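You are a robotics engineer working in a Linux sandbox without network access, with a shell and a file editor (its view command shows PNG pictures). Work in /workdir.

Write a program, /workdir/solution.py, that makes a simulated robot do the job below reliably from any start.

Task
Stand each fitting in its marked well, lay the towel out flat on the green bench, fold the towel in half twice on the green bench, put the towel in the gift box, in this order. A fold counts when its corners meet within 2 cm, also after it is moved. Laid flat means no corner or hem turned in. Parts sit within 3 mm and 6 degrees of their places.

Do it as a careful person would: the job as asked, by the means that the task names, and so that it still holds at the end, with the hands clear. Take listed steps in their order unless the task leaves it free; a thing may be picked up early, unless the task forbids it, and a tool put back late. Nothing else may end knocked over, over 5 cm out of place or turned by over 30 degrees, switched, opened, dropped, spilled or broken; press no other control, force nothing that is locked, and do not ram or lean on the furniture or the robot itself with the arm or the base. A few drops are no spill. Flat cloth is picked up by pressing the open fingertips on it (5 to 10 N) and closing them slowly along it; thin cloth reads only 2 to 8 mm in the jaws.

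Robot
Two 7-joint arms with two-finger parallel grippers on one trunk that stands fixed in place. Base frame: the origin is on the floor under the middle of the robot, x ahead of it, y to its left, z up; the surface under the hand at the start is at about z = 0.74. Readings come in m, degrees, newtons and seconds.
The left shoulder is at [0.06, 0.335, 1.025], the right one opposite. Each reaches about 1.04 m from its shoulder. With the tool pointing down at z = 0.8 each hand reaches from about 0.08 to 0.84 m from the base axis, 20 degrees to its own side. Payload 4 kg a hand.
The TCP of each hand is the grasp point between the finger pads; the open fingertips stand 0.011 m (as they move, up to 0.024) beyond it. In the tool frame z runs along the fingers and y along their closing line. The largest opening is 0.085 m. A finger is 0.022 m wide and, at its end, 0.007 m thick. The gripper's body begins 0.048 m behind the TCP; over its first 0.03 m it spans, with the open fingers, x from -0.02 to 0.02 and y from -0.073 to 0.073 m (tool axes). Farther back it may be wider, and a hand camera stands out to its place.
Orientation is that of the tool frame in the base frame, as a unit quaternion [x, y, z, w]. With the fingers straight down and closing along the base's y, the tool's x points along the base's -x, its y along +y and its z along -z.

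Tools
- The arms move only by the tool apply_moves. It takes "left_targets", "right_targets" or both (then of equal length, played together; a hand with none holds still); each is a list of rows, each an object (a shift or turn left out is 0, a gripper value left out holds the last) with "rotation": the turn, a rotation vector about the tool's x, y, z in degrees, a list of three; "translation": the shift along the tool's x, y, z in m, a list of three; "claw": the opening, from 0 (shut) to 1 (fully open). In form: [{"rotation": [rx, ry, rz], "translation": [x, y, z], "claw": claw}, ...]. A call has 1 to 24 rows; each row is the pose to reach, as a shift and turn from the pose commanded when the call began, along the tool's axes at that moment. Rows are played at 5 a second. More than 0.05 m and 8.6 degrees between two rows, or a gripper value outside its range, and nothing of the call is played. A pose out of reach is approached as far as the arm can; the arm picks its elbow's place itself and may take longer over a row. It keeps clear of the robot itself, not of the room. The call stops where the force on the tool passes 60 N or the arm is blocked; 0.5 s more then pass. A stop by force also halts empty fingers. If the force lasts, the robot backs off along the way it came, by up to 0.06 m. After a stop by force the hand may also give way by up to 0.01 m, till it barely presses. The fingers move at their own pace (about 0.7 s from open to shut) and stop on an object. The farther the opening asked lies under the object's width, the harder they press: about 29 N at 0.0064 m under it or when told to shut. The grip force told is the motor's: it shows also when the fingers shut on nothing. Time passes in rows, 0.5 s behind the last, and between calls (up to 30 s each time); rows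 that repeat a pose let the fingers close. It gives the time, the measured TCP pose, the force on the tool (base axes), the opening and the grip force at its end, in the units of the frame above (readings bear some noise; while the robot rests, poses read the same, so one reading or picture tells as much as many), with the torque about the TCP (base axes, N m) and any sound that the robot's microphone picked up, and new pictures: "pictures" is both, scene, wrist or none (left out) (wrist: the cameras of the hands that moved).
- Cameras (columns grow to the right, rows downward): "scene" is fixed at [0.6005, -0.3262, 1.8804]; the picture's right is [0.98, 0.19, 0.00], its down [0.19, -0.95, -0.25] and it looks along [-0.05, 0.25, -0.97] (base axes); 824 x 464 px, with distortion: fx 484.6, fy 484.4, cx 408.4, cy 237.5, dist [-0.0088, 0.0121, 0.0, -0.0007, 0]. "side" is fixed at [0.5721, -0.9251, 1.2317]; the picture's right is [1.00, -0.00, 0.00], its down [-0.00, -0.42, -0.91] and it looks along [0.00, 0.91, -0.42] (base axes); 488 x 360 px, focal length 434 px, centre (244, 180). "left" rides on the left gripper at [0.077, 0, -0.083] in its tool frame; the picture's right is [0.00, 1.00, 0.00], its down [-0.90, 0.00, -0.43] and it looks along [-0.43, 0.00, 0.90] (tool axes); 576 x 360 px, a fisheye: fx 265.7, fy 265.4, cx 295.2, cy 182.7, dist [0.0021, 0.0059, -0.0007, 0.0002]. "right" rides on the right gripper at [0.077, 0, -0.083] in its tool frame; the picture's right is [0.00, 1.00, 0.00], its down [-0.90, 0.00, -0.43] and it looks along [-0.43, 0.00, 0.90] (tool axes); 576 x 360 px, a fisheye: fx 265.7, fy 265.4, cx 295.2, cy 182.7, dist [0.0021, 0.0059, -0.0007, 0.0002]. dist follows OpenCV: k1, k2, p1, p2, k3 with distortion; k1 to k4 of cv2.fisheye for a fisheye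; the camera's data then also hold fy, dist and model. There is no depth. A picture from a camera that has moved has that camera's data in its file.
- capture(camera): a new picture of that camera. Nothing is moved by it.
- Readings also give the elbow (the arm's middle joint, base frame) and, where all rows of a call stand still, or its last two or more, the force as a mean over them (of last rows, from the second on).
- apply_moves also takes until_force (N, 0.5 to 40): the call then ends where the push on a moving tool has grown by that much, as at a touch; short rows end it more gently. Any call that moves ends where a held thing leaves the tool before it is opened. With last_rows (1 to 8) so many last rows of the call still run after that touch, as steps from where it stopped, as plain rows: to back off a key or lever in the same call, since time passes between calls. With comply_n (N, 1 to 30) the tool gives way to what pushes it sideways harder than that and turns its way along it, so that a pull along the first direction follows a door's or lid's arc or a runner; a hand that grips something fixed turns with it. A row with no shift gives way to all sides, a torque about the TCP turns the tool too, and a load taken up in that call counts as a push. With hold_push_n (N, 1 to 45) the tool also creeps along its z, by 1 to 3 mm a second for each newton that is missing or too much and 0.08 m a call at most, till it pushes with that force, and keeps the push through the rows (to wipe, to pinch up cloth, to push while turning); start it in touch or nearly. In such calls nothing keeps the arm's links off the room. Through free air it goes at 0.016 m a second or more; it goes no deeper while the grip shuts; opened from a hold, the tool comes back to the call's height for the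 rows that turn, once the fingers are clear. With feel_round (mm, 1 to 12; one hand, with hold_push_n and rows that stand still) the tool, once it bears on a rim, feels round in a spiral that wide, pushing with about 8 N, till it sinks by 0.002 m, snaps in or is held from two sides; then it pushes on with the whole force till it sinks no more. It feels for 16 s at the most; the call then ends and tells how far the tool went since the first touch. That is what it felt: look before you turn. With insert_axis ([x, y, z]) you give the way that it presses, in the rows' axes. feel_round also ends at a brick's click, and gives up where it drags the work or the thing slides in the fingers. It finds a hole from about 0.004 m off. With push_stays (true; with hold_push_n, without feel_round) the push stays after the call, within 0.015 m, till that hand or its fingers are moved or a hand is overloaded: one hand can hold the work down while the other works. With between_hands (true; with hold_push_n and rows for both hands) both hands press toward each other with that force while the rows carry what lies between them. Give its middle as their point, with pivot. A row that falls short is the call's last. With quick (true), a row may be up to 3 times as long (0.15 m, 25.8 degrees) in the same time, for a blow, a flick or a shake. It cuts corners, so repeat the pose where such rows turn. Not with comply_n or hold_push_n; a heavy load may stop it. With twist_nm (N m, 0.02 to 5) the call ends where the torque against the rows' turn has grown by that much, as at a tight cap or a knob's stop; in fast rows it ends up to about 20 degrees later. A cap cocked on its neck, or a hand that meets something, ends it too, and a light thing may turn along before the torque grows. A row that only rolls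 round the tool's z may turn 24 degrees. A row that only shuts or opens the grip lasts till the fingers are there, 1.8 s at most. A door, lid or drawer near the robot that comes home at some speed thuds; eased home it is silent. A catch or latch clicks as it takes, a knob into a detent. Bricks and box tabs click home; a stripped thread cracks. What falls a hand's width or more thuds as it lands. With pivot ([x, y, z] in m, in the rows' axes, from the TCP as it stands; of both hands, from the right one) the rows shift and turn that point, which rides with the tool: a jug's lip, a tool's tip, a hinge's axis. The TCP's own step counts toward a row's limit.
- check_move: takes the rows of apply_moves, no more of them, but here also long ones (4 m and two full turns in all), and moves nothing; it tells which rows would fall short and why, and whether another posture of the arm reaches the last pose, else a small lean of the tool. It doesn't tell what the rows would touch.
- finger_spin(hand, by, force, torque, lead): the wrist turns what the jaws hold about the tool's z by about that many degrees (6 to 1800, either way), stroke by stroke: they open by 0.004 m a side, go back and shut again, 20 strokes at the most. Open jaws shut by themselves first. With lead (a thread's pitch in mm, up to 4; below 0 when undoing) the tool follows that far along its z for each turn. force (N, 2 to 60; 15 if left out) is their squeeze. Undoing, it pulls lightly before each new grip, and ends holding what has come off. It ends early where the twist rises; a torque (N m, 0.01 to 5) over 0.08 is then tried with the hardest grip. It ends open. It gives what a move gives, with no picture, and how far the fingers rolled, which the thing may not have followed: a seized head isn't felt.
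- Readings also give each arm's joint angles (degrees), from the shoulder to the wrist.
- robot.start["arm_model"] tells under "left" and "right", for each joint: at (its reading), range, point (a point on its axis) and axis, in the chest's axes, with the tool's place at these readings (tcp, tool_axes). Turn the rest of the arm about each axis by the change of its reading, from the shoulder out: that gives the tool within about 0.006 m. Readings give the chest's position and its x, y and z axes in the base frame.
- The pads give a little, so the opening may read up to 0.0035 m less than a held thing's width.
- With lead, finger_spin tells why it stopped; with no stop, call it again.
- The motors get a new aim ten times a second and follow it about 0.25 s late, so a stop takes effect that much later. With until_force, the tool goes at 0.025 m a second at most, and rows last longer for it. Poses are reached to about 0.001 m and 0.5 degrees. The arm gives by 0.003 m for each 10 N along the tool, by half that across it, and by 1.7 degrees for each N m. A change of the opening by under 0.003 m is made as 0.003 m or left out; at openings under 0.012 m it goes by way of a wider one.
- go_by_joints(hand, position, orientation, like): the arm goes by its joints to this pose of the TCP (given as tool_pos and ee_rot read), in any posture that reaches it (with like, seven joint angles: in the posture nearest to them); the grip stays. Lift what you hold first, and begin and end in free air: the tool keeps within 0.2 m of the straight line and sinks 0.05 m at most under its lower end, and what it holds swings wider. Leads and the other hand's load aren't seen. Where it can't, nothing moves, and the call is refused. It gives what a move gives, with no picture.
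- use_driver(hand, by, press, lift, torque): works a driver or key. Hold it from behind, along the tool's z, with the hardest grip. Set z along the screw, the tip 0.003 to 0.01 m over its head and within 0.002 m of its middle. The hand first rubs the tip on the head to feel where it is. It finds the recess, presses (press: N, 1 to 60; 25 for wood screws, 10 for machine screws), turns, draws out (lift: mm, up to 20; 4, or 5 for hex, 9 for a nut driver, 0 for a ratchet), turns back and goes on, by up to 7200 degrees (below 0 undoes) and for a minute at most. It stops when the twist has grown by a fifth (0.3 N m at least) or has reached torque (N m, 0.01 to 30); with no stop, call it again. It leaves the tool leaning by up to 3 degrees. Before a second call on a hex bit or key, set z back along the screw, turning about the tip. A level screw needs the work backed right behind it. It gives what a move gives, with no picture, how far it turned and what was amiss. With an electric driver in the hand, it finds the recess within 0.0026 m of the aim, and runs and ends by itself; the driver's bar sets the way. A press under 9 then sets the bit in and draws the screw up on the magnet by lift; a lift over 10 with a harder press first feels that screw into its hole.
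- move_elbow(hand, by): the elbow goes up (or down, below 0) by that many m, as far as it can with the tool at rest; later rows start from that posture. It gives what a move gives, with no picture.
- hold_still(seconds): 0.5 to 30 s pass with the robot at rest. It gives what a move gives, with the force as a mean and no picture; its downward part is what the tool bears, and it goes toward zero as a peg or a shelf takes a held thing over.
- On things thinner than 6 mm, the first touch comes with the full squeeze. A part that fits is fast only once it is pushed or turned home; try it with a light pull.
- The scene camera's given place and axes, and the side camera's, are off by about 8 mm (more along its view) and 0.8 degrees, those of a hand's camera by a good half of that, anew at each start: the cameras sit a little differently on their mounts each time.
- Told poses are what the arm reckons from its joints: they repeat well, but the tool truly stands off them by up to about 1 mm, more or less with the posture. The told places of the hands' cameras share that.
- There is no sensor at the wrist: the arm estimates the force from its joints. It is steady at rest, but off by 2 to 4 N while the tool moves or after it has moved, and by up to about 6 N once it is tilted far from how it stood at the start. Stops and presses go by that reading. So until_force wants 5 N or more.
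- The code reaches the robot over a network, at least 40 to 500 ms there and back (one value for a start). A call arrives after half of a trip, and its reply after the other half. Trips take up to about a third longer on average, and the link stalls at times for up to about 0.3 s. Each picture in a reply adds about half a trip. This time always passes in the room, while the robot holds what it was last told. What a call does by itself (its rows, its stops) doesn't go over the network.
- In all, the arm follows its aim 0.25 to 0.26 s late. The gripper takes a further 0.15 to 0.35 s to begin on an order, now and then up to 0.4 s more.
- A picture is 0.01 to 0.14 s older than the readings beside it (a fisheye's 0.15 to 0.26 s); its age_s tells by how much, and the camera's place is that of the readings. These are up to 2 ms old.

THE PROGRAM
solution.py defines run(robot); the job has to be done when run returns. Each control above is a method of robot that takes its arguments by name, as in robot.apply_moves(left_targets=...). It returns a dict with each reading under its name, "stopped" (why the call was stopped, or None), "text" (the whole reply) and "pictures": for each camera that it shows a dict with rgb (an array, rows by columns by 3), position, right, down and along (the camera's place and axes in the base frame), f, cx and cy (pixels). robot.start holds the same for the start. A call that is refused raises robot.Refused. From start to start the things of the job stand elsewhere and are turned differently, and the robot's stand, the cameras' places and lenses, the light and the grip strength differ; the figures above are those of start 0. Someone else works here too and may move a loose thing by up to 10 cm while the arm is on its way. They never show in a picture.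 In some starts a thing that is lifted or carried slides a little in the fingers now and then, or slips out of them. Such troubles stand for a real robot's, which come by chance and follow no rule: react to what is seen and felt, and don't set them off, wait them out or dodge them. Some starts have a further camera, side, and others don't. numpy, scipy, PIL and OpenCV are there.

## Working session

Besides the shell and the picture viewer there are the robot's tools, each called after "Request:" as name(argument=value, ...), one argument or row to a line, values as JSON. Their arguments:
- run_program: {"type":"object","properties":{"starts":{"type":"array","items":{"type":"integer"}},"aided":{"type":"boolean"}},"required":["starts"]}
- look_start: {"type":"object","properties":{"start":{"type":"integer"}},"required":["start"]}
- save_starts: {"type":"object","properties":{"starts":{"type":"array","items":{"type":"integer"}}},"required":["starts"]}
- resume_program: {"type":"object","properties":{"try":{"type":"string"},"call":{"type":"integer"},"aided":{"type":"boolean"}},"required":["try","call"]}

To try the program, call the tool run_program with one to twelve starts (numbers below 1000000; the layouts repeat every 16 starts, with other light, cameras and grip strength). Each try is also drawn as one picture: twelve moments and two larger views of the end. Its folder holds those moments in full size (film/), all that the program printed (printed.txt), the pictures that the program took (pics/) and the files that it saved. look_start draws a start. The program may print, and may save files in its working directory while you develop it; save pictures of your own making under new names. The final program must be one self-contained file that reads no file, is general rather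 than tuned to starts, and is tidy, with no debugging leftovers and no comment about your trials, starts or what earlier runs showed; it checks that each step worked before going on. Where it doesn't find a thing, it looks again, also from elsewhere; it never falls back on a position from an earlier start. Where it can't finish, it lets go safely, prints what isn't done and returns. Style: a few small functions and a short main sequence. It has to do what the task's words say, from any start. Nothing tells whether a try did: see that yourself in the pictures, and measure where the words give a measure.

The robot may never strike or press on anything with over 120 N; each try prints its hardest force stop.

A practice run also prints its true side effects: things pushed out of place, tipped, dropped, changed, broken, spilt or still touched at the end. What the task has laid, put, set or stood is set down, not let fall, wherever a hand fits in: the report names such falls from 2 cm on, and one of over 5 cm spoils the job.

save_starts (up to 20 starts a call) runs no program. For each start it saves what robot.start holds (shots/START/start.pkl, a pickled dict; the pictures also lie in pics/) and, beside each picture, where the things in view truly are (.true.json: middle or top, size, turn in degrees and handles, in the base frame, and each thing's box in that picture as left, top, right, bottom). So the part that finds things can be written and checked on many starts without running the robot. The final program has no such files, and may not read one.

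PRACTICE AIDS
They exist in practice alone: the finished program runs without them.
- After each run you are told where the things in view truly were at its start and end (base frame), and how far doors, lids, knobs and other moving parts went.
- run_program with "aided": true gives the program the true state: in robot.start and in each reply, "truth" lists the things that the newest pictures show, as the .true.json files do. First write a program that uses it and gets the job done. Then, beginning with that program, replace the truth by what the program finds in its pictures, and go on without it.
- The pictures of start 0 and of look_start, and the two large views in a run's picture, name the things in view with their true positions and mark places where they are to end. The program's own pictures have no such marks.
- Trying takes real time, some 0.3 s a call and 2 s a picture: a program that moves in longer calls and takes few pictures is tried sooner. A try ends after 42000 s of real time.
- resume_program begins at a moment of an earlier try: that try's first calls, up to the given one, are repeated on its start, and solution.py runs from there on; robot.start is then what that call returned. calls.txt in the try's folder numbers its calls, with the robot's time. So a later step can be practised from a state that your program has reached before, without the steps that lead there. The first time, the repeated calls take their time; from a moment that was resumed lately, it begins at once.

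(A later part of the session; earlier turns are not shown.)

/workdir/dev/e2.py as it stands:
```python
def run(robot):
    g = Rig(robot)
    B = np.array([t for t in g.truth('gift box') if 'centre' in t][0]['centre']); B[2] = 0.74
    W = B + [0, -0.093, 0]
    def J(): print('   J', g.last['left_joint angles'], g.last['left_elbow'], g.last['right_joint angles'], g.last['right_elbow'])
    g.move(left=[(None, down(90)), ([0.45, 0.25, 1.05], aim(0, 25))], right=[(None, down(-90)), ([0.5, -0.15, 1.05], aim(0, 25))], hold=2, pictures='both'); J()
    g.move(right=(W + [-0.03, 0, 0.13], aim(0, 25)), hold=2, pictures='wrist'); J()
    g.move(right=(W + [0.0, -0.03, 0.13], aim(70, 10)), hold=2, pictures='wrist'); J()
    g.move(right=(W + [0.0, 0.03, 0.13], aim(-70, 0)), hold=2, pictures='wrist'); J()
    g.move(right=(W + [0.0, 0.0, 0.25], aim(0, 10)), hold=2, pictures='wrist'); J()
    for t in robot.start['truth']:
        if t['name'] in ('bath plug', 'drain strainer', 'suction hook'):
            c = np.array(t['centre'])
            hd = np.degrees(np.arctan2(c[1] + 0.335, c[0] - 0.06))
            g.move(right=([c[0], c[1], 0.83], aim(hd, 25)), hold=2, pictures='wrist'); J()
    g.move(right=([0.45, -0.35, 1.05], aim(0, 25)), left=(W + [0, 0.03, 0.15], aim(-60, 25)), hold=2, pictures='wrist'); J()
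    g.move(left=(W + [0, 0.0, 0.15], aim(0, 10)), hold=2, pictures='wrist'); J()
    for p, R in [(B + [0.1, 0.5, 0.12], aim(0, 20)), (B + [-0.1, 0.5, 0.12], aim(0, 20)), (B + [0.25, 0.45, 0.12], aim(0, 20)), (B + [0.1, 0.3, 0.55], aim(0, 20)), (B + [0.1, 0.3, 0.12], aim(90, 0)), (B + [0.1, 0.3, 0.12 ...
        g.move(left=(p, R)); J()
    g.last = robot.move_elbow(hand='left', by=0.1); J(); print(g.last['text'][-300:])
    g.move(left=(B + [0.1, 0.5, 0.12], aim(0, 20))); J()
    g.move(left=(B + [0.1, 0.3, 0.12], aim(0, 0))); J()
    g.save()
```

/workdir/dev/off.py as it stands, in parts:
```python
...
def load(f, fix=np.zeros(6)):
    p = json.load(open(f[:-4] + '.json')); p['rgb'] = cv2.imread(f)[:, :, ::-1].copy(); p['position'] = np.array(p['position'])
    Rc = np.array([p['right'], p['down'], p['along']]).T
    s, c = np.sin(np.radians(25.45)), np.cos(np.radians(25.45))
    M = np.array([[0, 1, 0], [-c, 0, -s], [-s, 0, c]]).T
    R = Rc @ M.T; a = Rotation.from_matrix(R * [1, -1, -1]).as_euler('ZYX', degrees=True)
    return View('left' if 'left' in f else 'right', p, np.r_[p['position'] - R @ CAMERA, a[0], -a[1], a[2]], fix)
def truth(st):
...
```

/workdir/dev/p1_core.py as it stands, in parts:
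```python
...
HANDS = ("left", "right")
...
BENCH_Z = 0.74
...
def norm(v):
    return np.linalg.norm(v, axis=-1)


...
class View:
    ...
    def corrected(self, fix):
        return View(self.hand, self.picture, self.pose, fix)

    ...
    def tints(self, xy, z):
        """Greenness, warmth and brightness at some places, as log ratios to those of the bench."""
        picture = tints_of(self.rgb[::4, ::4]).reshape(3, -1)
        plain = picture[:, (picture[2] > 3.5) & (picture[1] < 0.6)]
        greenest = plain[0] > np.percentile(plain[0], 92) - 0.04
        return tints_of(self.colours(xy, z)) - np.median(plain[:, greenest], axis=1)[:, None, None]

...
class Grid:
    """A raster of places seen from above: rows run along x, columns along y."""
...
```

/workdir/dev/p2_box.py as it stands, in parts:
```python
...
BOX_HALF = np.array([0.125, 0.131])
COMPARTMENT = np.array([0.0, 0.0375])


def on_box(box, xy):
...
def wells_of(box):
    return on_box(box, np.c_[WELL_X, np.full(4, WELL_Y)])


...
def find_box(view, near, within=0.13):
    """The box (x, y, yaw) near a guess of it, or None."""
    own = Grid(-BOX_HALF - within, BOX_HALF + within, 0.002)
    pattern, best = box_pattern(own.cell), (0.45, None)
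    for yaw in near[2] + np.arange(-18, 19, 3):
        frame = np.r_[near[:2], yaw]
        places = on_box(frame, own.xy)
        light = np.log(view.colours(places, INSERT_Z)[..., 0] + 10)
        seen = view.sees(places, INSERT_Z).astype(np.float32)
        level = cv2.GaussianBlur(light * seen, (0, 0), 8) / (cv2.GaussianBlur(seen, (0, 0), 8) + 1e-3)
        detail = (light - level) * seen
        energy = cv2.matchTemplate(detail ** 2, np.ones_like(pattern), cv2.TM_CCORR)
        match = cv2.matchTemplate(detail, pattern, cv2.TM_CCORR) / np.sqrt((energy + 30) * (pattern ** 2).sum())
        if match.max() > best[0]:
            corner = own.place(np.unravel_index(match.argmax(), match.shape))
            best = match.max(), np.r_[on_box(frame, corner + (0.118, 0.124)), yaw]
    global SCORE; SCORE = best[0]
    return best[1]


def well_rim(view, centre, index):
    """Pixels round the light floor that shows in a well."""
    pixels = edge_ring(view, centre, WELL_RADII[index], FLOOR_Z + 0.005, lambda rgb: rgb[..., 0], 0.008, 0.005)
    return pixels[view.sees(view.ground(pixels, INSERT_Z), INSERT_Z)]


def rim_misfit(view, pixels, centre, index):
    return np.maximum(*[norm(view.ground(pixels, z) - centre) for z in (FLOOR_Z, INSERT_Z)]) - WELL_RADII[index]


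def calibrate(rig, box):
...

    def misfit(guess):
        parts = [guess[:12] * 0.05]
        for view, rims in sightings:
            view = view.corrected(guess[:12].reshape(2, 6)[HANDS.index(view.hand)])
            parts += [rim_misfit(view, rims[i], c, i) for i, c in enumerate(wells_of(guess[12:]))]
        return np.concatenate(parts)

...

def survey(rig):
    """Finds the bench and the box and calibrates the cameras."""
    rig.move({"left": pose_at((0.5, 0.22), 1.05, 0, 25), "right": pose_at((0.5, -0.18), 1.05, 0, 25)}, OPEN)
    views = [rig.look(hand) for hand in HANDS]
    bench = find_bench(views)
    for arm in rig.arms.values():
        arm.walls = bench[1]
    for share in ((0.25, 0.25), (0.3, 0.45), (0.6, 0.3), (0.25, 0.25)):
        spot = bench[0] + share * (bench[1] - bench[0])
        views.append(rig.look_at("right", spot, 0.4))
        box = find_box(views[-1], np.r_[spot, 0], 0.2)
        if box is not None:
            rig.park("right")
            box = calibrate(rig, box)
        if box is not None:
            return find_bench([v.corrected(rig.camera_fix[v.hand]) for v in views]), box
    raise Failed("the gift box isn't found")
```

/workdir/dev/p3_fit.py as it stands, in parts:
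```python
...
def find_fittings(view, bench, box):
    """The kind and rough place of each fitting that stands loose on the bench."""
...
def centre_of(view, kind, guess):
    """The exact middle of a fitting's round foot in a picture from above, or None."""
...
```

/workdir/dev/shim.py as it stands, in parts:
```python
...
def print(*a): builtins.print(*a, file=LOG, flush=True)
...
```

View /tmp/m.png

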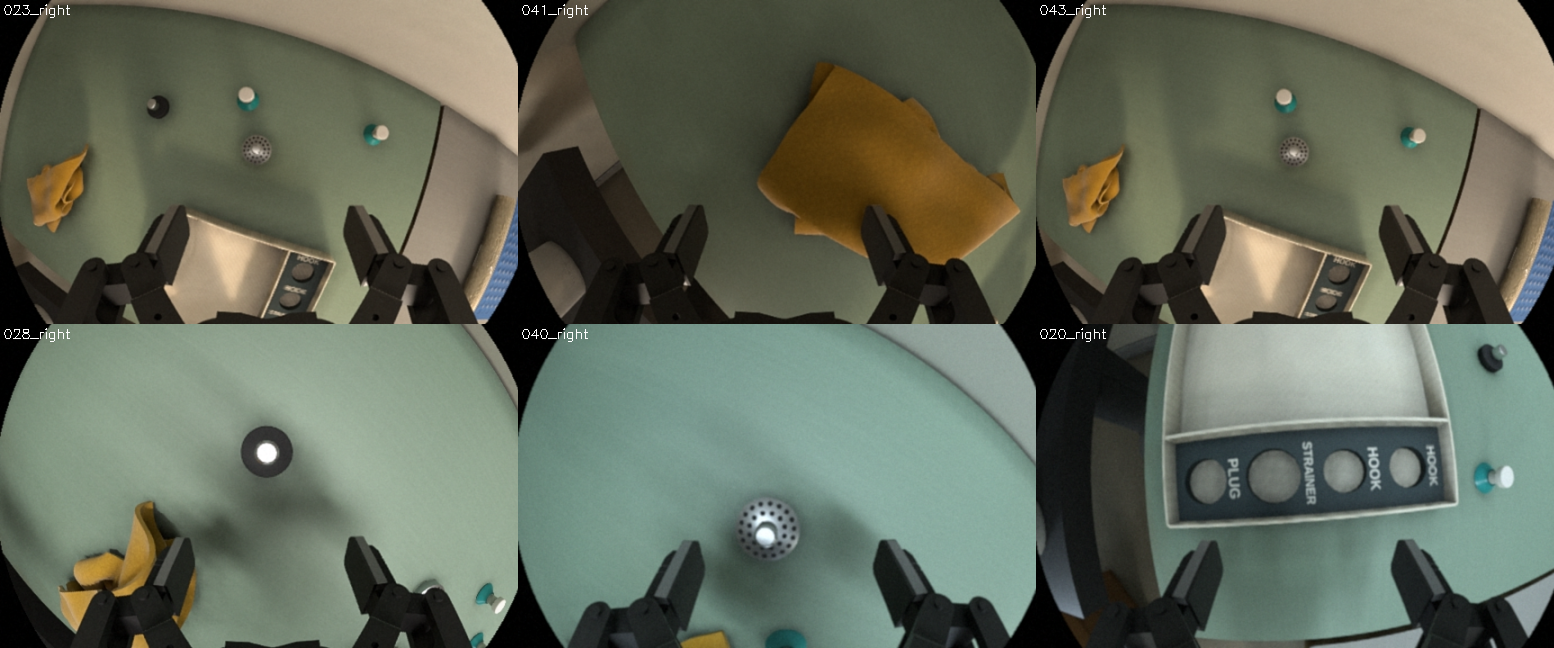

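```bash
cd /workdir; cat > /tmp/t3.py <<'E'
exec(open('/workdir/dev/off.py').read())
import re
for st in range(8):
    d=f'/workdir/runs/005_start{st}'; L=open(d+'/log.txt').read().splitlines(); T=truth(st); box=np.r_[T['gift box'][0],0]
    nb=[i for i,l in enumerate(L) if l.startswith('bench')][0]
    pics=[int(l.split()[0]) for l in L[:nb] if 'PIC' in l][-5:]
    V=[load(glob.glob(d+'/v/%03d_*.png'%n)[0]) for n in pics]
    S=[]
    for v in V:
        s=find_box(v,box,0.03); S.append((v,[well_rim(v,c,i) for i,c in enumerate(wells_of(s))]))
    for pw in ((.05,.05),(.5,.25),(1,.5)):
        def misfit(g):
            parts=[g[:12]*np.tile(np.repeat(pw,3),2)]
            for v,r in S:
                v=v.corrected(g[:12].reshape(2,6)[HANDS.index(v.hand)])
                parts+=[rim_misfit(v,r[i],c,i) for i,c in enumerate(wells_of(g[12:]))]
            return np.concatenate(parts)
        f=least_squares(misfit,np.r_[np.zeros(12),box],loss='soft_l1',f_scale=.0003,x_scale='jac')
        print(st,pw,(f.x[:12]*1000).round(1),((f.x[12:]-box)*[1000,1000,1]).round(1),'%.2f'%(np.percentile(np.abs(f.fun),85)*1000))
E
python3 /tmp/t3.py
```

```text
0 (0.05, 0.05) [ 3.3  6.9  3.1 19.6 -5.7 -0.2  0.6  0.1 -3.3 -4.9 -4.3  0.2] [-0.4 -0.2 -0.1] 0.65
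0 (0.5, 0.25) [ 2.6  6.2  3.  16.5 -2.5 -0.3  0.4  0.3 -3.3 -4.1 -3.2  0.2] [-0.4 -0.3 -0.1] 0.69
0 (1, 0.5) [ 2.1  5.3  2.9 12.5 -0.4 -0.2  0.1  0.4 -3.3 -3.4 -2.1  0.2] [-0.5 -0.3 -0.1] 0.70
1 (0.05, 0.05) [  3.6  -1.9   4.5  -9.9 -33.8   7.4   2.1  -1.3   3.7  -6.3  -5.   13.9] [ 1.8  0.3 -0.7] 0.79
1 (0.5, 0.25) [  3.   -0.7   4.6  -4.9 -30.7  -0.8   1.7  -1.1   3.6  -5.1  -2.9   5.1] [ 1.   0.3 -0.2] 0.85
1 (1, 0.5) [  2.    0.    4.7  -1.8 -26.8  -0.8   1.4  -0.8   3.6  -3.9  -1.4   4.6] [ 1.   0.4 -0.2] 0.89
2 (0.05, 0.05) [ 1.8 -1.7 -4.3 -0.2  1.   1.  -3.   0.3 -2.9 -0.4 -4.7 -2. ] [ 0.  -0.3 -0. ] 0.28
2 (0.5, 0.25) [ 1.9 -1.7 -4.3  0.2  0.8  1.2 -3.1  0.3 -2.9 -0.3 -4.3 -1.5] [ 0.1 -0.3 -0. ] 0.28
2 (1, 0.5) [ 1.9 -1.7 -4.3  0.2  0.4  1.1 -3.2  0.3 -2.9 -0.3 -3.8 -1.3] [ 0.1 -0.3 -0. ] 0.28
3 (0.05, 0.05) [ -0.4   6.3  -1.4  13.6   6.2  -7.4   0.8  -0.6  -9.5 -12.4  -8.   -7.1] [0.  0.8 0.2] 0.81
3 (0.5, 0.25) [ -0.2   5.8  -1.5  11.5   4.5  -0.6   0.5  -0.2  -9.5 -11.1  -6.8  -0.1] [ 0.7  0.8 -0.2] 0.86
3 (1, 0.5) [ 0.1  5.2 -1.5  8.8  3.2 -0.3  0.1  0.1 -9.5 -9.9 -5.4  0.1] [ 0.7  0.8 -0.2] 0.86
4 (0.05, 0.05) [-2.8  2.9  0.1  6.9  0.2 -4.5 -1.9 -3.8 -6.4  4.1 -0.4  3.1] [-0.3  0.7  0.1] 0.33
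4 (0.5, 0.25) [-2.7  2.5  0.   5.1 -0.1 -4.9 -1.8 -4.  -6.4  3.5 -0.6  2.5] [-0.3  0.7  0.1] 0.33
4 (1, 0.5) [-2.7  2.  -0.   2.9 -0.1 -5.7 -1.8 -4.1 -6.4  2.7 -0.5  1.6] [-0.4  0.7  0.1] 0.34
5 (0.05, 0.05) [  0.6   5.7   1.4  10.4  -0.8  -4.8  -0.8   0.1  -8.7 -21.9  -9.   -8.3] [ 0.1  0.7 -0. ] 0.67
5 (0.5, 0.25) [  0.4   5.2   1.3   7.9  -0.2   0.7  -0.9   0.2  -8.7 -21.4  -8.9  -2.5] [ 0.6  0.7 -0.3] 0.67
5 (1, 0.5) [  0.4   4.5   1.3   5.    0.    0.6  -1.1   0.3  -8.7 -20.9  -8.3  -2.1] [ 0.6  0.7 -0.3] 0.67
6 (0.05, 0.05) [  1.1  -0.8   6.8  -1.2   8.9 118.4  -4.9  -2.7   9.3   5.6   9.8 118.4] [11.2 -1.8 -6.8] 0.34
6 (0.5, 0.25) [ 1.6 -0.9  6.8 -0.2 13.2  0.5 -3.5 -1.9  9.3  8.2  9.2  0.5] [ 0.  -0.2 -0.1] 0.40
6 (1, 0.5) [ 1.8 -0.8  6.8  0.  12.3  0.1 -3.2 -2.1  9.2  7.4  7.8  0.1] [ 0.  -0.2 -0. ] 0.40
7 (0.05, 0.05) [  1.6   4.   -3.   -0.1 -13.5  15.2   5.8  -0.1   2.   -7.4  -0.1   1.2] [ 0.7 -0.2 -0.5] 0.36
7 (0.5, 0.25) [  1.3   3.9  -3.   -0.3 -11.7  12.6   5.7   0.1   2.   -6.4   0.4  -1.2] [ 0.5 -0.2 -0.4] 0.37
7 (1, 0.5) [ 0.7  4.  -3.  -0.2 -9.4 12.8  5.7  0.2  2.  -5.8  0.4 -0.9] [ 0.5 -0.2 -0.4] 0.37
```

```bash
cd /workdir; cat > /tmp/t3.py <<'E'
exec(open('/workdir/dev/off.py').read())
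import re
FX={}
for st in range(8):
    d=f'/workdir/runs/005_start{st}'; L=open(d+'/log.txt').read().splitlines(); T=truth(st); box=np.r_[T['gift box'][0],0]
    nb=[i for i,l in enumerate(L) if l.startswith('bench')][0]
    pics=[int(l.split()[0]) for l in L[:nb] if 'PIC' in l][-5:]
    V=[load(glob.glob(d+'/v/%03d_*.png'%n)[0]) for n in pics]
    S=[]
    for v in V:
        s=find_box(v,box,0.03); S.append((v,[well_rim(v,c,i) for i,c in enumerate(wells_of(s))]))
    for w in (.5,):
        def errs(g):
            parts=[]
            for (v,r),sw in zip(S,g[15:].reshape(-1,2)):
                v=v.corrected(g[:12].reshape(2,6)[HANDS.index(v.hand)])
                parts+=[rim_misfit(v,r[i],c+sw,i) for i,c in enumerate(wells_of(g[12:15]))]
            return np.concatenate(parts)
        def misfit(g):
            return np.r_[w*np.tanh(errs(g)/.0006),g[:12]/np.tile(np.repeat((.005,.008),3),2),g[15:]/.0007]
        f=least_squares(misfit,np.r_[np.zeros(12),box,np.zeros(10)],x_scale='jac')
        print(st,w,(f.x[:12]*1000).round(1),((f.x[12:15]-box)*[1000,1000,1]).round(1),(f.x[15:]*1000).round(1),'%.2f'%(np.percentile(np.abs(errs(f.x)),85)*1000))
    FX[st]=f.x[:12].reshape(2,6)
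    tb=T['green bench_top'][0]; bench=np.array([tb-[.3,.465],tb+[.3,.465]])
    for l in L[nb:]:
        if 'look<pick' in l:
            n=int(l.split()[0]); fn=glob.glob(d+'/v/%03d_*.png'%n)[0]; v=load(fn,FX[st][int('right' in fn)])
            F=find_fittings(v,bench,box)
            if F:
                k,xy=min(F,key=lambda e:norm(e[1]-v.position[:2])); c=centre_of(v,k,xy)
                tr=np.vstack([T[x] for x in ('bath plug','drain strainer','suction hook')])
                print('    ',n,k,c is not None,np.array(FIT)*1000, None if c is None else ((c-tr[norm(tr-c).argmin()])*1000).round(1))
E
python3 /tmp/t3.py; grep -c feel runs/005*/log.txt
```

```text
0 0.5 [ 2.2  2.2  2.8 -1.4 -0.8 -0.3  0.2  0.5 -3.2 -3.7 -2.4  0.2] [-0.6 -0.3 -0.1] [-0.6  0.   0.  -0.7  0.2  0.4  0.   0.1  0.4  0.2] 0.45
     26 plug True [19.0381  0.0392] [-0.7 -0.5]
1 0.5 [-3.  -0.3  4.8 -4.1 -3.1 -2.9  1.6 -0.7  3.7 -4.  -2.6  3.3] [ 0.5  0.5 -0.1] [-0.3  0.9 -0.9 -0.2  0.6 -0.1  0.2 -0.   0.4 -0.5] 0.26
     27 plug True [18.9895  0.017 ] [0.1 0.8]
     42 strainer True [22.1776  0.1451] [0.2 0.4]
     57 hook True [17.7022  0.0156] [-0.2 -0. ]
     72 hook True [17.6711  0.0346] [0.3 0.1]
2 0.5 [ 1.8 -1.7 -4.3  0.1  1.2  1.3 -3.4  0.1 -2.9 -1.2 -2.7 -1.1] [ 0.1 -0.3 -0.1] [-0.   0.   0.  -0.  -0.  -0.1 -0.   0.1  0.1 -0. ] 0.25
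     30 plug True [18.9621  0.0938] [ 0.4 -0.7]
     45 strainer True [22.1916  0.167 ] [ 0.  -0.4]
     60 hook True [17.7649  0.0876] [ 0.6 -0.2]
     75 hook True [17.6781  0.1001] [-0.   0.4]
3 0.5 [-0.4  3.  -1.8 -0.8  5.5 -0.2  0.1  1.1 -9.9 -4.9 -5.1  0.1] [ 0.6  0.8 -0.2] [-0.4 -0.2  0.2 -0.5 -0.1  0.5  0.3  0.1  0.1  0.1] 0.53
     30 plug True [18.9139  0.0889] [-0.   0.7]
     45 strainer True [22.0558  0.1227] [-0.7  1. ]
     60 hook True [17.68    0.0311] [0.3 1.6]
     75 hook True [17.7613  0.0776] [0.7 0. ]
4 0.5 [-2.7  1.3 -0.   0.1 -0.1 -3.7 -1.8 -4.2 -6.5  2.1 -0.6  3.5] [-0.3  0.7  0. ] [-0.2 -0.1  0.  -0.2  0.1  0.2 -0.2  0.   0.2  0.1] 0.24
     26 plug False [20.2035  0.7211] None
     28 plug True [19.0235  0.0315] [-47.3  80.5]
     32 plug True [18.9561  0.0561] [-48.3  80.5]
     36 plug True [18.9857  0.0138] [-47.3  80.3]
     40 plug True [19.0281  0.0315] [-47.1  80.4]
     44 plug True [19.0037  0.0126] [-47.1  80.3]
5 0.5 [ -0.7   3.3   1.2  -0.    4.7   1.4  -2.2   2.8  -9.2 -10.2  -3.3  -1.8] [ 0.7  0.7 -0.4] [-0.4  0.1 -0.2 -0.4 -0.   0.4  0.4  0.1  0.2 -0.2] 0.57
     26 plug True [19.0006  0.0082] [-0.4  0.5]
     41 strainer True [22.1363  0.1139] [-0.  0.]
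     56 hook True [17.6911  0.0124] [-0.1  0.7]
     72 hook True [17.6403  0.064 ] [-0.1  0.3]
6 0.5 [ 3.3 -0.2  6.9  3.   5.4  0.1 -3.  -3.   9.2  3.   7.3  0.1] [ 0.  -0.2 -0. ] [ 0.2 -0.2  0.3  0.2 -0.1 -0.1 -0.3 -0.1 -0.1  0.2] 0.28
     25 plug True [19.0091  0.0262] [-0.2  0.1]
     40 strainer True [22.0069  0.3446] [-0.7 -0.7]
     44 strainer True [22.1076  0.3443] [-0.7 -0.8]
     48 strainer True [22.0716  0.1665] [-0.6 -0.8]
     52 strainer True [22.0532  0.2461] [-0.5 -0.9]
     56 strainer True [22.0745  0.3534] [-0.6 -0.6]
7 0.5 [ 0.1  3.  -3.1 -4.4 -6.2  7.2  5.6  0.8  2.1 -2.8  1.1 -7. ] [-0.  -0.2 -0.1] [-0.2  0.2 -0.2 -0.3  0.2  0.2  0.1 -0.   0.1 -0.1] 0.28
     32 plug True [19.0289  0.0418] [0.1 0.1]
     47 strainer True [22.2003  0.031 ] [ 0.1 -0.1]
     62 hook True [17.6514  0.0784] [-0.4 -0.8]
     77 hook True [17.6604  0.0463] [-0.7 -0.6]
runs/005_start0/log.txt:0
runs/005_start1/log.txt:0
runs/005_start2/log.txt:0
runs/005_start3/log.txt:0
runs/005_start4/log.txt:0
runs/005_start5/log.txt:0
runs/005_start6/log.txt:0
runs/005_start7/log.txt:0
```

```bash
cd /workdir; python3 - <<'E'
import re
p='dev/p2_box.py'; s=open(p).read()
a=s.index('    def misfit(guess):'); b=s.index('def survey')
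s=s[:a]+'''    if len(sightings) < 5:
        return None

    def errors(fixes, box, sways):
        views = [view.corrected(fixes[HANDS.index(view.hand)]) for view, _ in sightings]
        return np.concatenate([rim_misfit(view, rims[index], centre + sway, index)
                               for view, (_, rims), sway in zip(views, sightings, sways)
                               for index, centre in enumerate(wells_of(box))])

    def parts(guess):
        return guess[:12].reshape(2, 6), guess[12:15], guess[15:].reshape(5, 2)

    def misfit(guess):
        fixes, _, sways = parts(guess)
        return np.r_[0.5 * np.tanh(errors(*parts(guess)) / 0.0006), (fixes / MOUNT_PLAY).ravel(), sways.ravel() / 0.0007]

    fixes, box, sways = parts(least_squares(misfit, np.r_[np.zeros(12), box, np.zeros(10)], x_scale="jac").x)
    if np.percentile(np.abs(errors(fixes, box, sways)), 75) > 0.001:
        return None
    rig.camera_fix = dict(zip(HANDS, fixes))
    return box


'''+s[b:]
s=s.replace('COMPARTMENT = np.array([0.0, 0.0375])\n','COMPARTMENT = np.array([0.0, 0.0375])\nMOUNT_PLAY = np.repeat([0.005, 0.008], 3)\n')
s=s.replace("    global SCORE; SCORE = best[0]\n","")
open(p,'w').write(s)
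E
cat > /tmp/t4.py <<'E'
exec(open('/workdir/dev/off.py').read())
rows=[]
for st in range(8):
    d=f'/workdir/runs/005_start{st}'; L=open(d+'/log.txt').read().splitlines(); T=truth(st); box=np.r_[T['gift box'][0],0]
    tb=T['green bench_top'][0]; bench=np.array([tb-[.3,.465],tb+[.3,.465]])
    for fn in sorted(glob.glob(d+'/v/*.png'))[:14]:
        view=load(fn)
        grid, z = Grid(bench[0] + 0.012, bench[1] - 0.012, 0.0015), BENCH_Z + 0.012
        g,w,light=view.tints(grid.xy,z)
        for k,xy in find_fittings(view,bench,box):
            tr=[(x,p) for x in ('bath plug','drain strainer','suction hook') for p in T[x]]
            x,p=min(tr,key=lambda e:norm(e[1]-xy))
            m=norm(grid.xy-xy)<0.017
            if k!='hook' or x!='suction hook' or norm(p-xy)>.02: print(st,fn[-13:],k,x if norm(p-xy)<.02 else 'FALSE',xy.round(2),'h%.2f'%(view.position[2]-.74),np.percentile(light[m],[10,30,50,70]).round(2))
E
python3 /tmp/t4.py | sort -k4,5 | cut -c1-120
```

```text
0 /003_left.png strainer FALSE [ 0.79 -0.3 ] h0.44 [0.15 0.26 0.5  0.63]
0 033_right.png plug FALSE [ 0.31 -0.19] h0.19 [-1.53 -1.32 -1.04 -0.71]
1 /003_left.png strainer FALSE [ 0.72 -0.37] h0.44 [0.06 0.16 0.25 0.33]
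1 /003_left.png strainer FALSE [ 0.74 -0.15] h0.44 [0.02 0.12 0.22 0.34]
1 006_right.png strainer FALSE [ 0.74 -0.33] h0.40 [0.03 0.11 0.24 0.37]
2 /003_left.png hook FALSE [ 0.6  -0.28] h0.44 [-0.36 -0.26 -0.2  -0.11]
2 /003_left.png strainer FALSE [ 0.6  -0.32] h0.44 [0.14 0.24 0.33 0.45]
2 /012_left.png strainer FALSE [ 0.63 -0.3 ] h0.22 [-0.06  0.01  0.19  0.34]
2 /027_left.png hook FALSE [ 0.6  -0.28] h0.36 [-0.38 -0.28 -0.23 -0.14]
2 /027_left.png plug FALSE [ 0.52 -0.3 ] h0.36 [-1.3  -0.95 -0.84 -0.78]
2 /027_left.png strainer FALSE [ 0.61 -0.32] h0.36 [0.12 0.22 0.32 0.46]
2 016_right.png hook FALSE [ 0.58 -0.3 ] h0.22 [-0.45 -0.37 -0.29 -0.24]
2 016_right.png strainer FALSE [ 0.62 -0.31] h0.22 [-0.11 -0.03  0.15  0.31]
2 021_right.png strainer FALSE [ 0.63 -0.3 ] h0.22 [-0.01  0.08  0.26  0.41]
2 045_right.png strainer FALSE [ 0.61 -0.33] h0.18 [-0.03  0.09  0.29  0.43]
2 052_right.png hook FALSE [ 0.58 -0.3 ] h0.20 [-0.46 -0.39 -0.33 -0.26]
3 /003_left.png plug FALSE [ 0.55 -0.22] h0.44 [-1.41 -1.03 -0.93 -0.88]
3 /027_left.png plug FALSE [ 0.55 -0.22] h0.36 [-1.55 -1.15 -0.98 -0.92]
3 /027_left.png strainer FALSE [ 0.72 -0.18] h0.36 [-0.04  0.02  0.11  0.18]
3 016_right.png hook FALSE [ 0.55 -0.16] h0.22 [-0.52 -0.31 -0.26 -0.23]
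3 016_right.png plug FALSE [ 0.52 -0.24] h0.22 [-1.47 -1.17 -1.02 -0.93]
3 016_right.png strainer FALSE [ 0.56 -0.03] h0.22 [-0.65 -0.52 -0.31 -0.12]
3 021_right.png hook FALSE [ 0.55 -0.16] h0.22 [-0.48 -0.23 -0.18 -0.15]
3 021_right.png strainer FALSE [ 0.59 -0.14] h0.22 [0.01 0.08 0.2  0.3 ]
3 045_right.png hook FALSE [ 0.69 -0.14] h0.18 [-0.45 -0.31 -0.22 -0.15]
3 052_right.png hook FALSE [ 0.54 -0.16] h0.20 [-0.5  -0.32 -0.26 -0.22]
4 /003_left.png strainer FALSE [ 0.65 -0.32] h0.44 [0.01 0.16 0.26 0.4 ]
4 /003_left.png strainer FALSE [ 0.71 -0.21] h0.44 [-0.01  0.11  0.23  0.4 ]
4 016_right.png hook FALSE [ 0.62 -0.28] h0.22 [-0.44 -0.28 -0.21 -0.17]
4 016_right.png hook FALSE [ 0.67 -0.19] h0.22 [-0.39 -0.27 -0.23 -0.19]
4 021_right.png hook FALSE [ 0.68 -0.2 ] h0.22 [-0.34 -0.24 -0.19 -0.15]
5 /003_left.png hook FALSE [ 0.58 -0.27] h0.44 [-0.38 -0.31 -0.23 -0.19]
5 /003_left.png strainer FALSE [ 0.59 -0.32] h0.44 [0.04 0.14 0.26 0.44]
5 /012_left.png strainer FALSE [ 0.62 -0.3 ] h0.22 [-0.11 -0.03  0.2   0.34]
5 016_right.png hook FALSE [ 0.56 -0.3 ] h0.22 [-0.55 -0.36 -0.29 -0.24]
5 016_right.png plug FALSE [ 0.55 -0.14] h0.22 [-1.87 -1.48 -1.24 -1.1 ]
5 016_right.png strainer FALSE [ 0.62 -0.36] h0.22 [-0.76 -0.64 -0.48 -0.33]
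5 021_right.png strainer FALSE [ 0.61 -0.29] h0.22 [0.   0.07 0.23 0.47]
5 033_right.png hook FALSE [ 0.55 -0.3 ] h0.20 [-0.55 -0.37 -0.3  -0.25]
5 033_right.png plug FALSE [ 0.62 -0.36] h0.20 [-0.82 -0.73 -0.66 -0.57]
5 048_right.png hook FALSE [ 0.55 -0.3 ] h0.20 [-0.57 -0.39 -0.31 -0.27]
6 /003_left.png strainer FALSE [ 0.7  -0.33] h0.44 [0.08 0.25 0.33 0.48]
7 /003_left.png strainer FALSE [ 0.73 -0.2 ] h0.44 [0.07 0.18 0.3  0.42]
7 /027_left.png strainer FALSE [ 0.72 -0.2 ] h0.36 [0.09 0.23 0.35 0.48]
2 006_right.png strainer FALSE [0.28 0.21] h0.40 [-0.14 -0.08 -0.07 -0.05]
3 023_right.png strainer FALSE [0.34 0.25] h0.36 [0.03 0.1  0.13 0.14]
3 023_right.png strainer FALSE [0.36 0.31] h0.36 [-0.45 -0.33 -0.19 -0.02]
3 006_right.png strainer FALSE [0.39 0.32] h0.40 [-0.24 -0.19 -0.17 -0.13]
0 023_right.png strainer FALSE [0.43 0.34] h0.36 [-0.24 -0.19 -0.16 -0.11]
0 043_right.png strainer FALSE [0.43 0.34] h0.36 [-0.23 -0.18 -0.14 -0.11]
0 004_right.png strainer FALSE [0.45 0.34] h0.44 [-0.22 -0.19 -0.17 -0.13]
0 006_right.png strainer FALSE [0.45 0.35] h0.40 [-0.34 -0.31 -0.29 -0.25]
7 032_right.png plug FALSE [0.5  0.05] h0.18 [-1.38 -1.15 -1.03 -0.93]
4 026_right.png plug FALSE [0.64 0.15] h0.18 [-1.1  -0.96 -0.91 -0.79]
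4 030_right.png plug FALSE [0.64 0.14] h0.36 [-1.51 -1.14 -1.03 -0.98]
4 034_right.png plug FALSE [0.64 0.14] h0.36 [-1.51 -1.13 -1.03 -0.98]
7 /009_left.png hook FALSE [0.66 0.04] h0.22 [-0.43 -0.35 -0.29 -0.27]
0 /003_left.png plug bath plug [0.71 0.07] h0.44 [-1.17 -1.12 -1.06 -0.85]
0 004_right.png plug bath plug [0.71 0.07] h0.44 [-1.28 -1.24 -1.18 -0.98]
0 023_right.png plug bath plug [0.71 0.07] h0.36 [-1.22 -1.17 -1.12 -0.85]
0 026_right.png plug bath plug [0.71 0.07] h0.18 [-1.2  -1.11 -1.04 -0.59]
1 /003_left.png plug bath plug [ 0.75 -0.23] h0.44 [-1.48 -1.14 -1.05 -0.93]
1 004_right.png plug bath plug [ 0.75 -0.23] h0.44 [-1.04 -0.99 -0.93 -0.81]
1 024_right.png plug bath plug [ 0.75 -0.23] h0.36 [-0.95 -0.89 -0.85 -0.63]
1 027_right.png plug bath plug [ 0.75 -0.23] h0.18 [-1.01 -0.95 -0.92 -0.52]
2 /003_left.png plug bath plug [ 0.52 -0.3 ] h0.44 [-1.24 -0.94 -0.82 -0.77]
2 /012_left.png plug bath plug [ 0.51 -0.31] h0.22 [-1.39 -1.1  -0.97 -0.9 ]
2 004_right.png plug bath plug [ 0.52 -0.32] h0.44 [-0.79 -0.73 -0.59 -0.21]
2 006_right.png plug bath plug [ 0.52 -0.32] h0.40 [-0.82 -0.76 -0.7  -0.36]
2 016_right.png plug bath plug [ 0.51 -0.32] h0.22 [-1.45 -1.18 -1.05 -0.96]
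2 021_right.png plug bath plug [ 0.51 -0.32] h0.22 [-1.35 -1.03 -0.92 -0.86]
2 030_right.png plug bath plug [ 0.52 -0.32] h0.18 [-0.87 -0.81 -0.75 -0.49]
3 /012_left.png plug bath plug [ 0.53 -0.25] h0.22 [-1.54 -1.14 -0.97 -0.88]
3 004_right.png plug bath plug [ 0.55 -0.24] h0.44 [-0.72 -0.66 -0.58 -0.41]
3 006_right.png plug bath plug [ 0.54 -0.24] h0.40 [-0.89 -0.87 -0.82 -0.65]
3 021_right.png plug bath plug [ 0.53 -0.24] h0.22 [-1.37 -1.04 -0.93 -0.86]
3 030_right.png plug bath plug [ 0.55 -0.24] h0.18 [-0.88 -0.83 -0.75 -0.57]
4 /003_left.png plug bath plug [0.69 0.08] h0.44 [-1.03 -0.95 -0.88 -0.81]
4 004_right.png plug bath plug [0.68 0.07] h0.44 [-1.09 -1.02 -0.98 -0.86]
4 023_right.png plug bath plug [0.69 0.07] h0.36 [-1.09 -1.   -0.95 -0.87]
5 /003_left.png plug bath plug [ 0.57 -0.1 ] h0.44 [-1.26 -0.95 -0.88 -0.83]
5 /009_left.png plug bath plug [ 0.57 -0.12] h0.22 [-1.7  -1.45 -1.13 -0.95]
5 004_right.png plug bath plug [ 0.58 -0.12] h0.44 [-0.8  -0.76 -0.73 -0.53]
5 006_right.png plug bath plug [ 0.57 -0.12] h0.40 [-0.97 -0.91 -0.87 -0.8 ]
5 021_right.png plug bath plug [ 0.56 -0.13] h0.22 [-1.63 -1.37 -1.05 -0.86]
5 023_right.png plug bath plug [ 0.58 -0.12] h0.36 [-0.93 -0.83 -0.78 -0.6 ]
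5 026_right.png plug bath plug [ 0.58 -0.11] h0.18 [-1.08 -0.93 -0.87 -0.72]
6 /003_left.png plug bath plug [ 0.73 -0.14] h0.44 [-1.59 -1.05 -0.91 -0.84]
6 004_right.png plug bath plug [ 0.73 -0.15] h0.44 [-0.95 -0.89 -0.86 -0.67]
6 016_right.png plug bath plug [ 0.74 -0.15] h0.22 [-1.57 -1.32 -1.14 -1.03]
6 020_right.png plug bath plug [ 0.73 -0.16] h0.22 [-1.58 -1.31 -1.13 -1.02]
6 023_right.png plug bath plug [ 0.73 -0.15] h0.36 [-1.07 -1.   -0.96 -0.48]
6 025_right.png plug bath plug [ 0.73 -0.16] h0.18 [-0.99 -0.95 -0.89 -0.4 ]
7 /003_left.png plug bath plug [0.59 0.09] h0.44 [-0.85 -0.79 -0.72 -0.42]
7 /009_left.png plug bath plug [0.58 0.08] h0.22 [-1.71 -1.3  -1.13 -1.06]
7 004_right.png plug bath plug [0.59 0.1 ] h0.44 [-1.04 -0.95 -0.94 -0.86]
7 006_right.png plug bath plug [0.59 0.1 ] h0.40 [-1.08 -0.98 -0.95 -0.92]
7 030_right.png plug bath plug [0.59 0.09] h0.36 [-1.7  -1.19 -1.06 -0.99]
7 032_right.png plug bath plug [0.59 0.1 ] h0.18 [-1.02 -0.9  -0.8  -0.51]
0 /003_left.png strainer drain strainer [ 0.69 -0.11] h0.44 [-0.29 -0.06  0.04  0.22]
0 004_right.png strainer drain strainer [ 0.69 -0.11] h0.44 [-0.32 -0.13  0.06  0.29]
0 016_right.png strainer drain strainer [ 0.68 -0.11] h0.22 [-0.55 -0.46 -0.4  -0.33]
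0 021_right.png strainer drain strainer [ 0.69 -0.11] h0.22 [-0.53 -0.45 -0.39 -0.35]
0 023_right.png strainer drain strainer [ 0.69 -0.11] h0.36 [-0.25 -0.14 -0.02  0.17]
0 043_right.png strainer drain strainer [ 0.69 -0.11] h0.36 [-0.23 -0.12 -0.03  0.17]
1 /003_left.png strainer drain strainer [ 0.65 -0.09] h0.44 [-0.47 -0.2   0.13  0.28]
1 004_right.png strainer drain strainer [ 0.65 -0.08] h0.44 [-0.35 -0.07  0.14  0.24]
1 024_right.png strainer drain strainer [ 0.65 -0.08] h0.36 [-0.34 -0.15  0.03  0.21]
1 042_right.png strainer drain strainer [ 0.65 -0.08] h0.18 [-0.42 -0.25 -0.09  0.07]
2 /003_left.png strainer drain strainer [ 0.53 -0.13] h0.44 [-0.39 -0.17  0.07  0.3 ]
2 /009_left.png strainer drain strainer [ 0.52 -0.14] h0.22 [-0.67 -0.49 -0.25 -0.01]
2 /027_left.png strainer drain strainer [ 0.53 -0.13] h0.36 [-0.38 -0.12  0.12  0.36]
2 004_right.png strainer drain strainer [ 0.53 -0.14] h0.44 [-0.22  0.03  0.21  0.37]
2 006_right.png strainer drain strainer [ 0.53 -0.14] h0.40 [-0.32  0.02  0.25  0.38]
2 021_right.png strainer drain strainer [ 0.53 -0.15] h0.22 [-0.61 -0.44 -0.22  0.04]
2 023_right.png strainer drain strainer [ 0.54 -0.14] h0.36 [-0.4  -0.22 -0.03  0.16]
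2 030_right.png strainer drain strainer [ 0.53 -0.15] h0.18 [-0.57 -0.41 -0.13  0.21]
2 045_right.png strainer drain strainer [ 0.53 -0.14] h0.18 [-0.46 -0.26 -0.02  0.18]
3 /003_left.png strainer drain strainer [ 0.58 -0.01] h0.44 [-0.48 -0.15  0.04  0.17]
3 /027_left.png strainer drain strainer [ 0.58 -0.01] h0.36 [-0.48 -0.18  0.05  0.14]
3 004_right.png strainer drain strainer [ 0.58 -0.02] h0.44 [-0.32 -0.16  0.04  0.18]
3 006_right.png strainer drain strainer [ 0.57 -0.02] h0.40 [-0.52 -0.34 -0.07  0.14]
3 021_right.png strainer drain strainer [ 0.56 -0.03] h0.22 [-0.56 -0.44 -0.25 -0.04]
3 023_right.png strainer drain strainer [ 0.58 -0.02] h0.36 [-0.35 -0.18  0.    0.15]
3 030_right.png strainer drain strainer [ 0.58 -0.04] h0.18 [-0.65 -0.5  -0.25 -0.01]
3 045_right.png strainer drain strainer [ 0.58 -0.02] h0.18 [-0.49 -0.32 -0.17 -0.03]
4 /003_left.png strainer drain strainer [ 0.64 -0.08] h0.44 [-0.44 -0.22  0.08  0.27]
4 /009_left.png strainer drain strainer [ 0.64 -0.08] h0.22 [-0.64 -0.5  -0.33 -0.12]
4 004_right.png strainer drain strainer [ 0.63 -0.08] h0.44 [-0.34 -0.08  0.17  0.28]
4 006_right.png strainer drain strainer [ 0.63 -0.08] h0.40 [-0.59 -0.4  -0.12  0.15]
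4 023_right.png strainer drain strainer [ 0.64 -0.08] h0.36 [-0.42 -0.25 -0.05  0.17]
4 030_right.png strainer drain strainer [ 0.64 -0.08] h0.36 [-0.42 -0.23 -0.05  0.17]
4 034_right.png strainer drain strainer [ 0.64 -0.08] h0.36 [-0.41 -0.23 -0.05  0.16]
5 /003_left.png strainer drain strainer [ 0.64 -0.35] h0.44 [-0.52 -0.26  0.07  0.24]
5 /012_left.png strainer drain strainer [ 0.64 -0.36] h0.22 [-0.75 -0.59 -0.49 -0.36]
5 004_right.png strainer drain strainer [ 0.65 -0.36] h0.44 [-0.56 -0.24  0.07  0.3 ]
5 006_right.png strainer drain strainer [ 0.64 -0.36] h0.40 [-0.73 -0.55 -0.32  0.06]
5 021_right.png strainer drain strainer [ 0.63 -0.35] h0.22 [-0.76 -0.62 -0.48 -0.3 ]
5 023_right.png strainer drain strainer [ 0.65 -0.35] h0.36 [-0.67 -0.26  0.05  0.24]
5 041_right.png strainer drain strainer [ 0.65 -0.36] h0.18 [-0.59 -0.35 -0.1   0.16]
6 /003_left.png strainer drain strainer [0.75 0.05] h0.44 [-0.39 -0.17  0.07  0.33]
6 004_right.png strainer drain strainer [0.75 0.04] h0.44 [-0.47 -0.33 -0.08  0.2 ]
6 023_right.png strainer drain strainer [0.75 0.04] h0.36 [-0.52 -0.31 -0.08  0.21]
6 025_right.png strainer drain strainer [0.75 0.04] h0.18 [-0.65 -0.5  -0.31 -0.  ]
6 040_right.png strainer drain strainer [0.75 0.04] h0.18 [-0.63 -0.26 -0.1   0.05]
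6 042_right.png strainer drain strainer [0.75 0.04] h0.36 [-0.5  -0.3  -0.08  0.22]
6 044_right.png strainer drain strainer [0.75 0.04] h0.18 [-0.62 -0.26 -0.1   0.05]
7 /003_left.png strainer drain strainer [ 0.72 -0.04] h0.44 [-0.41 -0.22  0.02  0.27]
7 /027_left.png strainer drain strainer [ 0.72 -0.04] h0.36 [-0.35 -0.15  0.1   0.29]
7 004_right.png strainer drain strainer [ 0.72 -0.03] h0.44 [-0.46 -0.29  0.02  0.25]
7 006_right.png strainer drain strainer [ 0.71 -0.03] h0.40 [-0.51 -0.39 -0.15  0.16]
7 016_right.png strainer drain strainer [ 0.72 -0.04] h0.22 [-0.6  -0.47 -0.35 -0.2 ]
7 021_right.png strainer drain strainer [ 0.71 -0.04] h0.22 [-0.59 -0.46 -0.31 -0.13]
7 023_right.png strainer drain strainer [ 0.71 -0.03] h0.36 [-0.36 -0.23 -0.1   0.08]
7 030_right.png strainer drain strainer [ 0.71 -0.03] h0.36 [-0.56 -0.43 -0.19  0.13]
7 032_right.png strainer drain strainer [ 0.71 -0.03] h0.18 [-0.51 -0.36 -0.17  0.11]
7 047_right.png strainer drain strainer [ 0.71 -0.03] h0.18 [-0.49 -0.34 -0.16  0.04]
3 /003_left.png strainer suction hook [ 0.58 -0.17] h0.44 [-0.03  0.11  0.16  0.26]
3 /003_left.png strainer suction hook [ 0.72 -0.18] h0.44 [-0.04  0.04  0.12  0.24]
3 /027_left.png strainer suction hook [ 0.58 -0.17] h0.36 [-0.04  0.09  0.13  0.19]
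3 016_right.png strainer suction hook [ 0.59 -0.15] h0.22 [-0.09  0.    0.09  0.22]
3 045_right.png strainer suction hook [ 0.72 -0.17] h0.18 [-0.01  0.05  0.18  0.3 ]
4 /012_left.png strainer suction hook [ 0.66 -0.29] h0.22 [-0.06  0.04  0.23  0.37]
4 016_right.png strainer suction hook [ 0.66 -0.29] h0.22 [-0.07  0.04  0.17  0.35]
4 016_right.png strainer suction hook [ 0.72 -0.18] h0.22 [-0.02  0.02  0.18  0.34]
4 021_right.png strainer suction hook [ 0.66 -0.29] h0.22 [-0.01  0.07  0.21  0.33]
5 /003_left.png strainer suction hook [ 0.69 -0.09] h0.44 [-0.02  0.1   0.23  0.44]
5 016_right.png strainer suction hook [ 0.6 -0.3] h0.22 [-0.08 -0.03  0.11  0.31]
```

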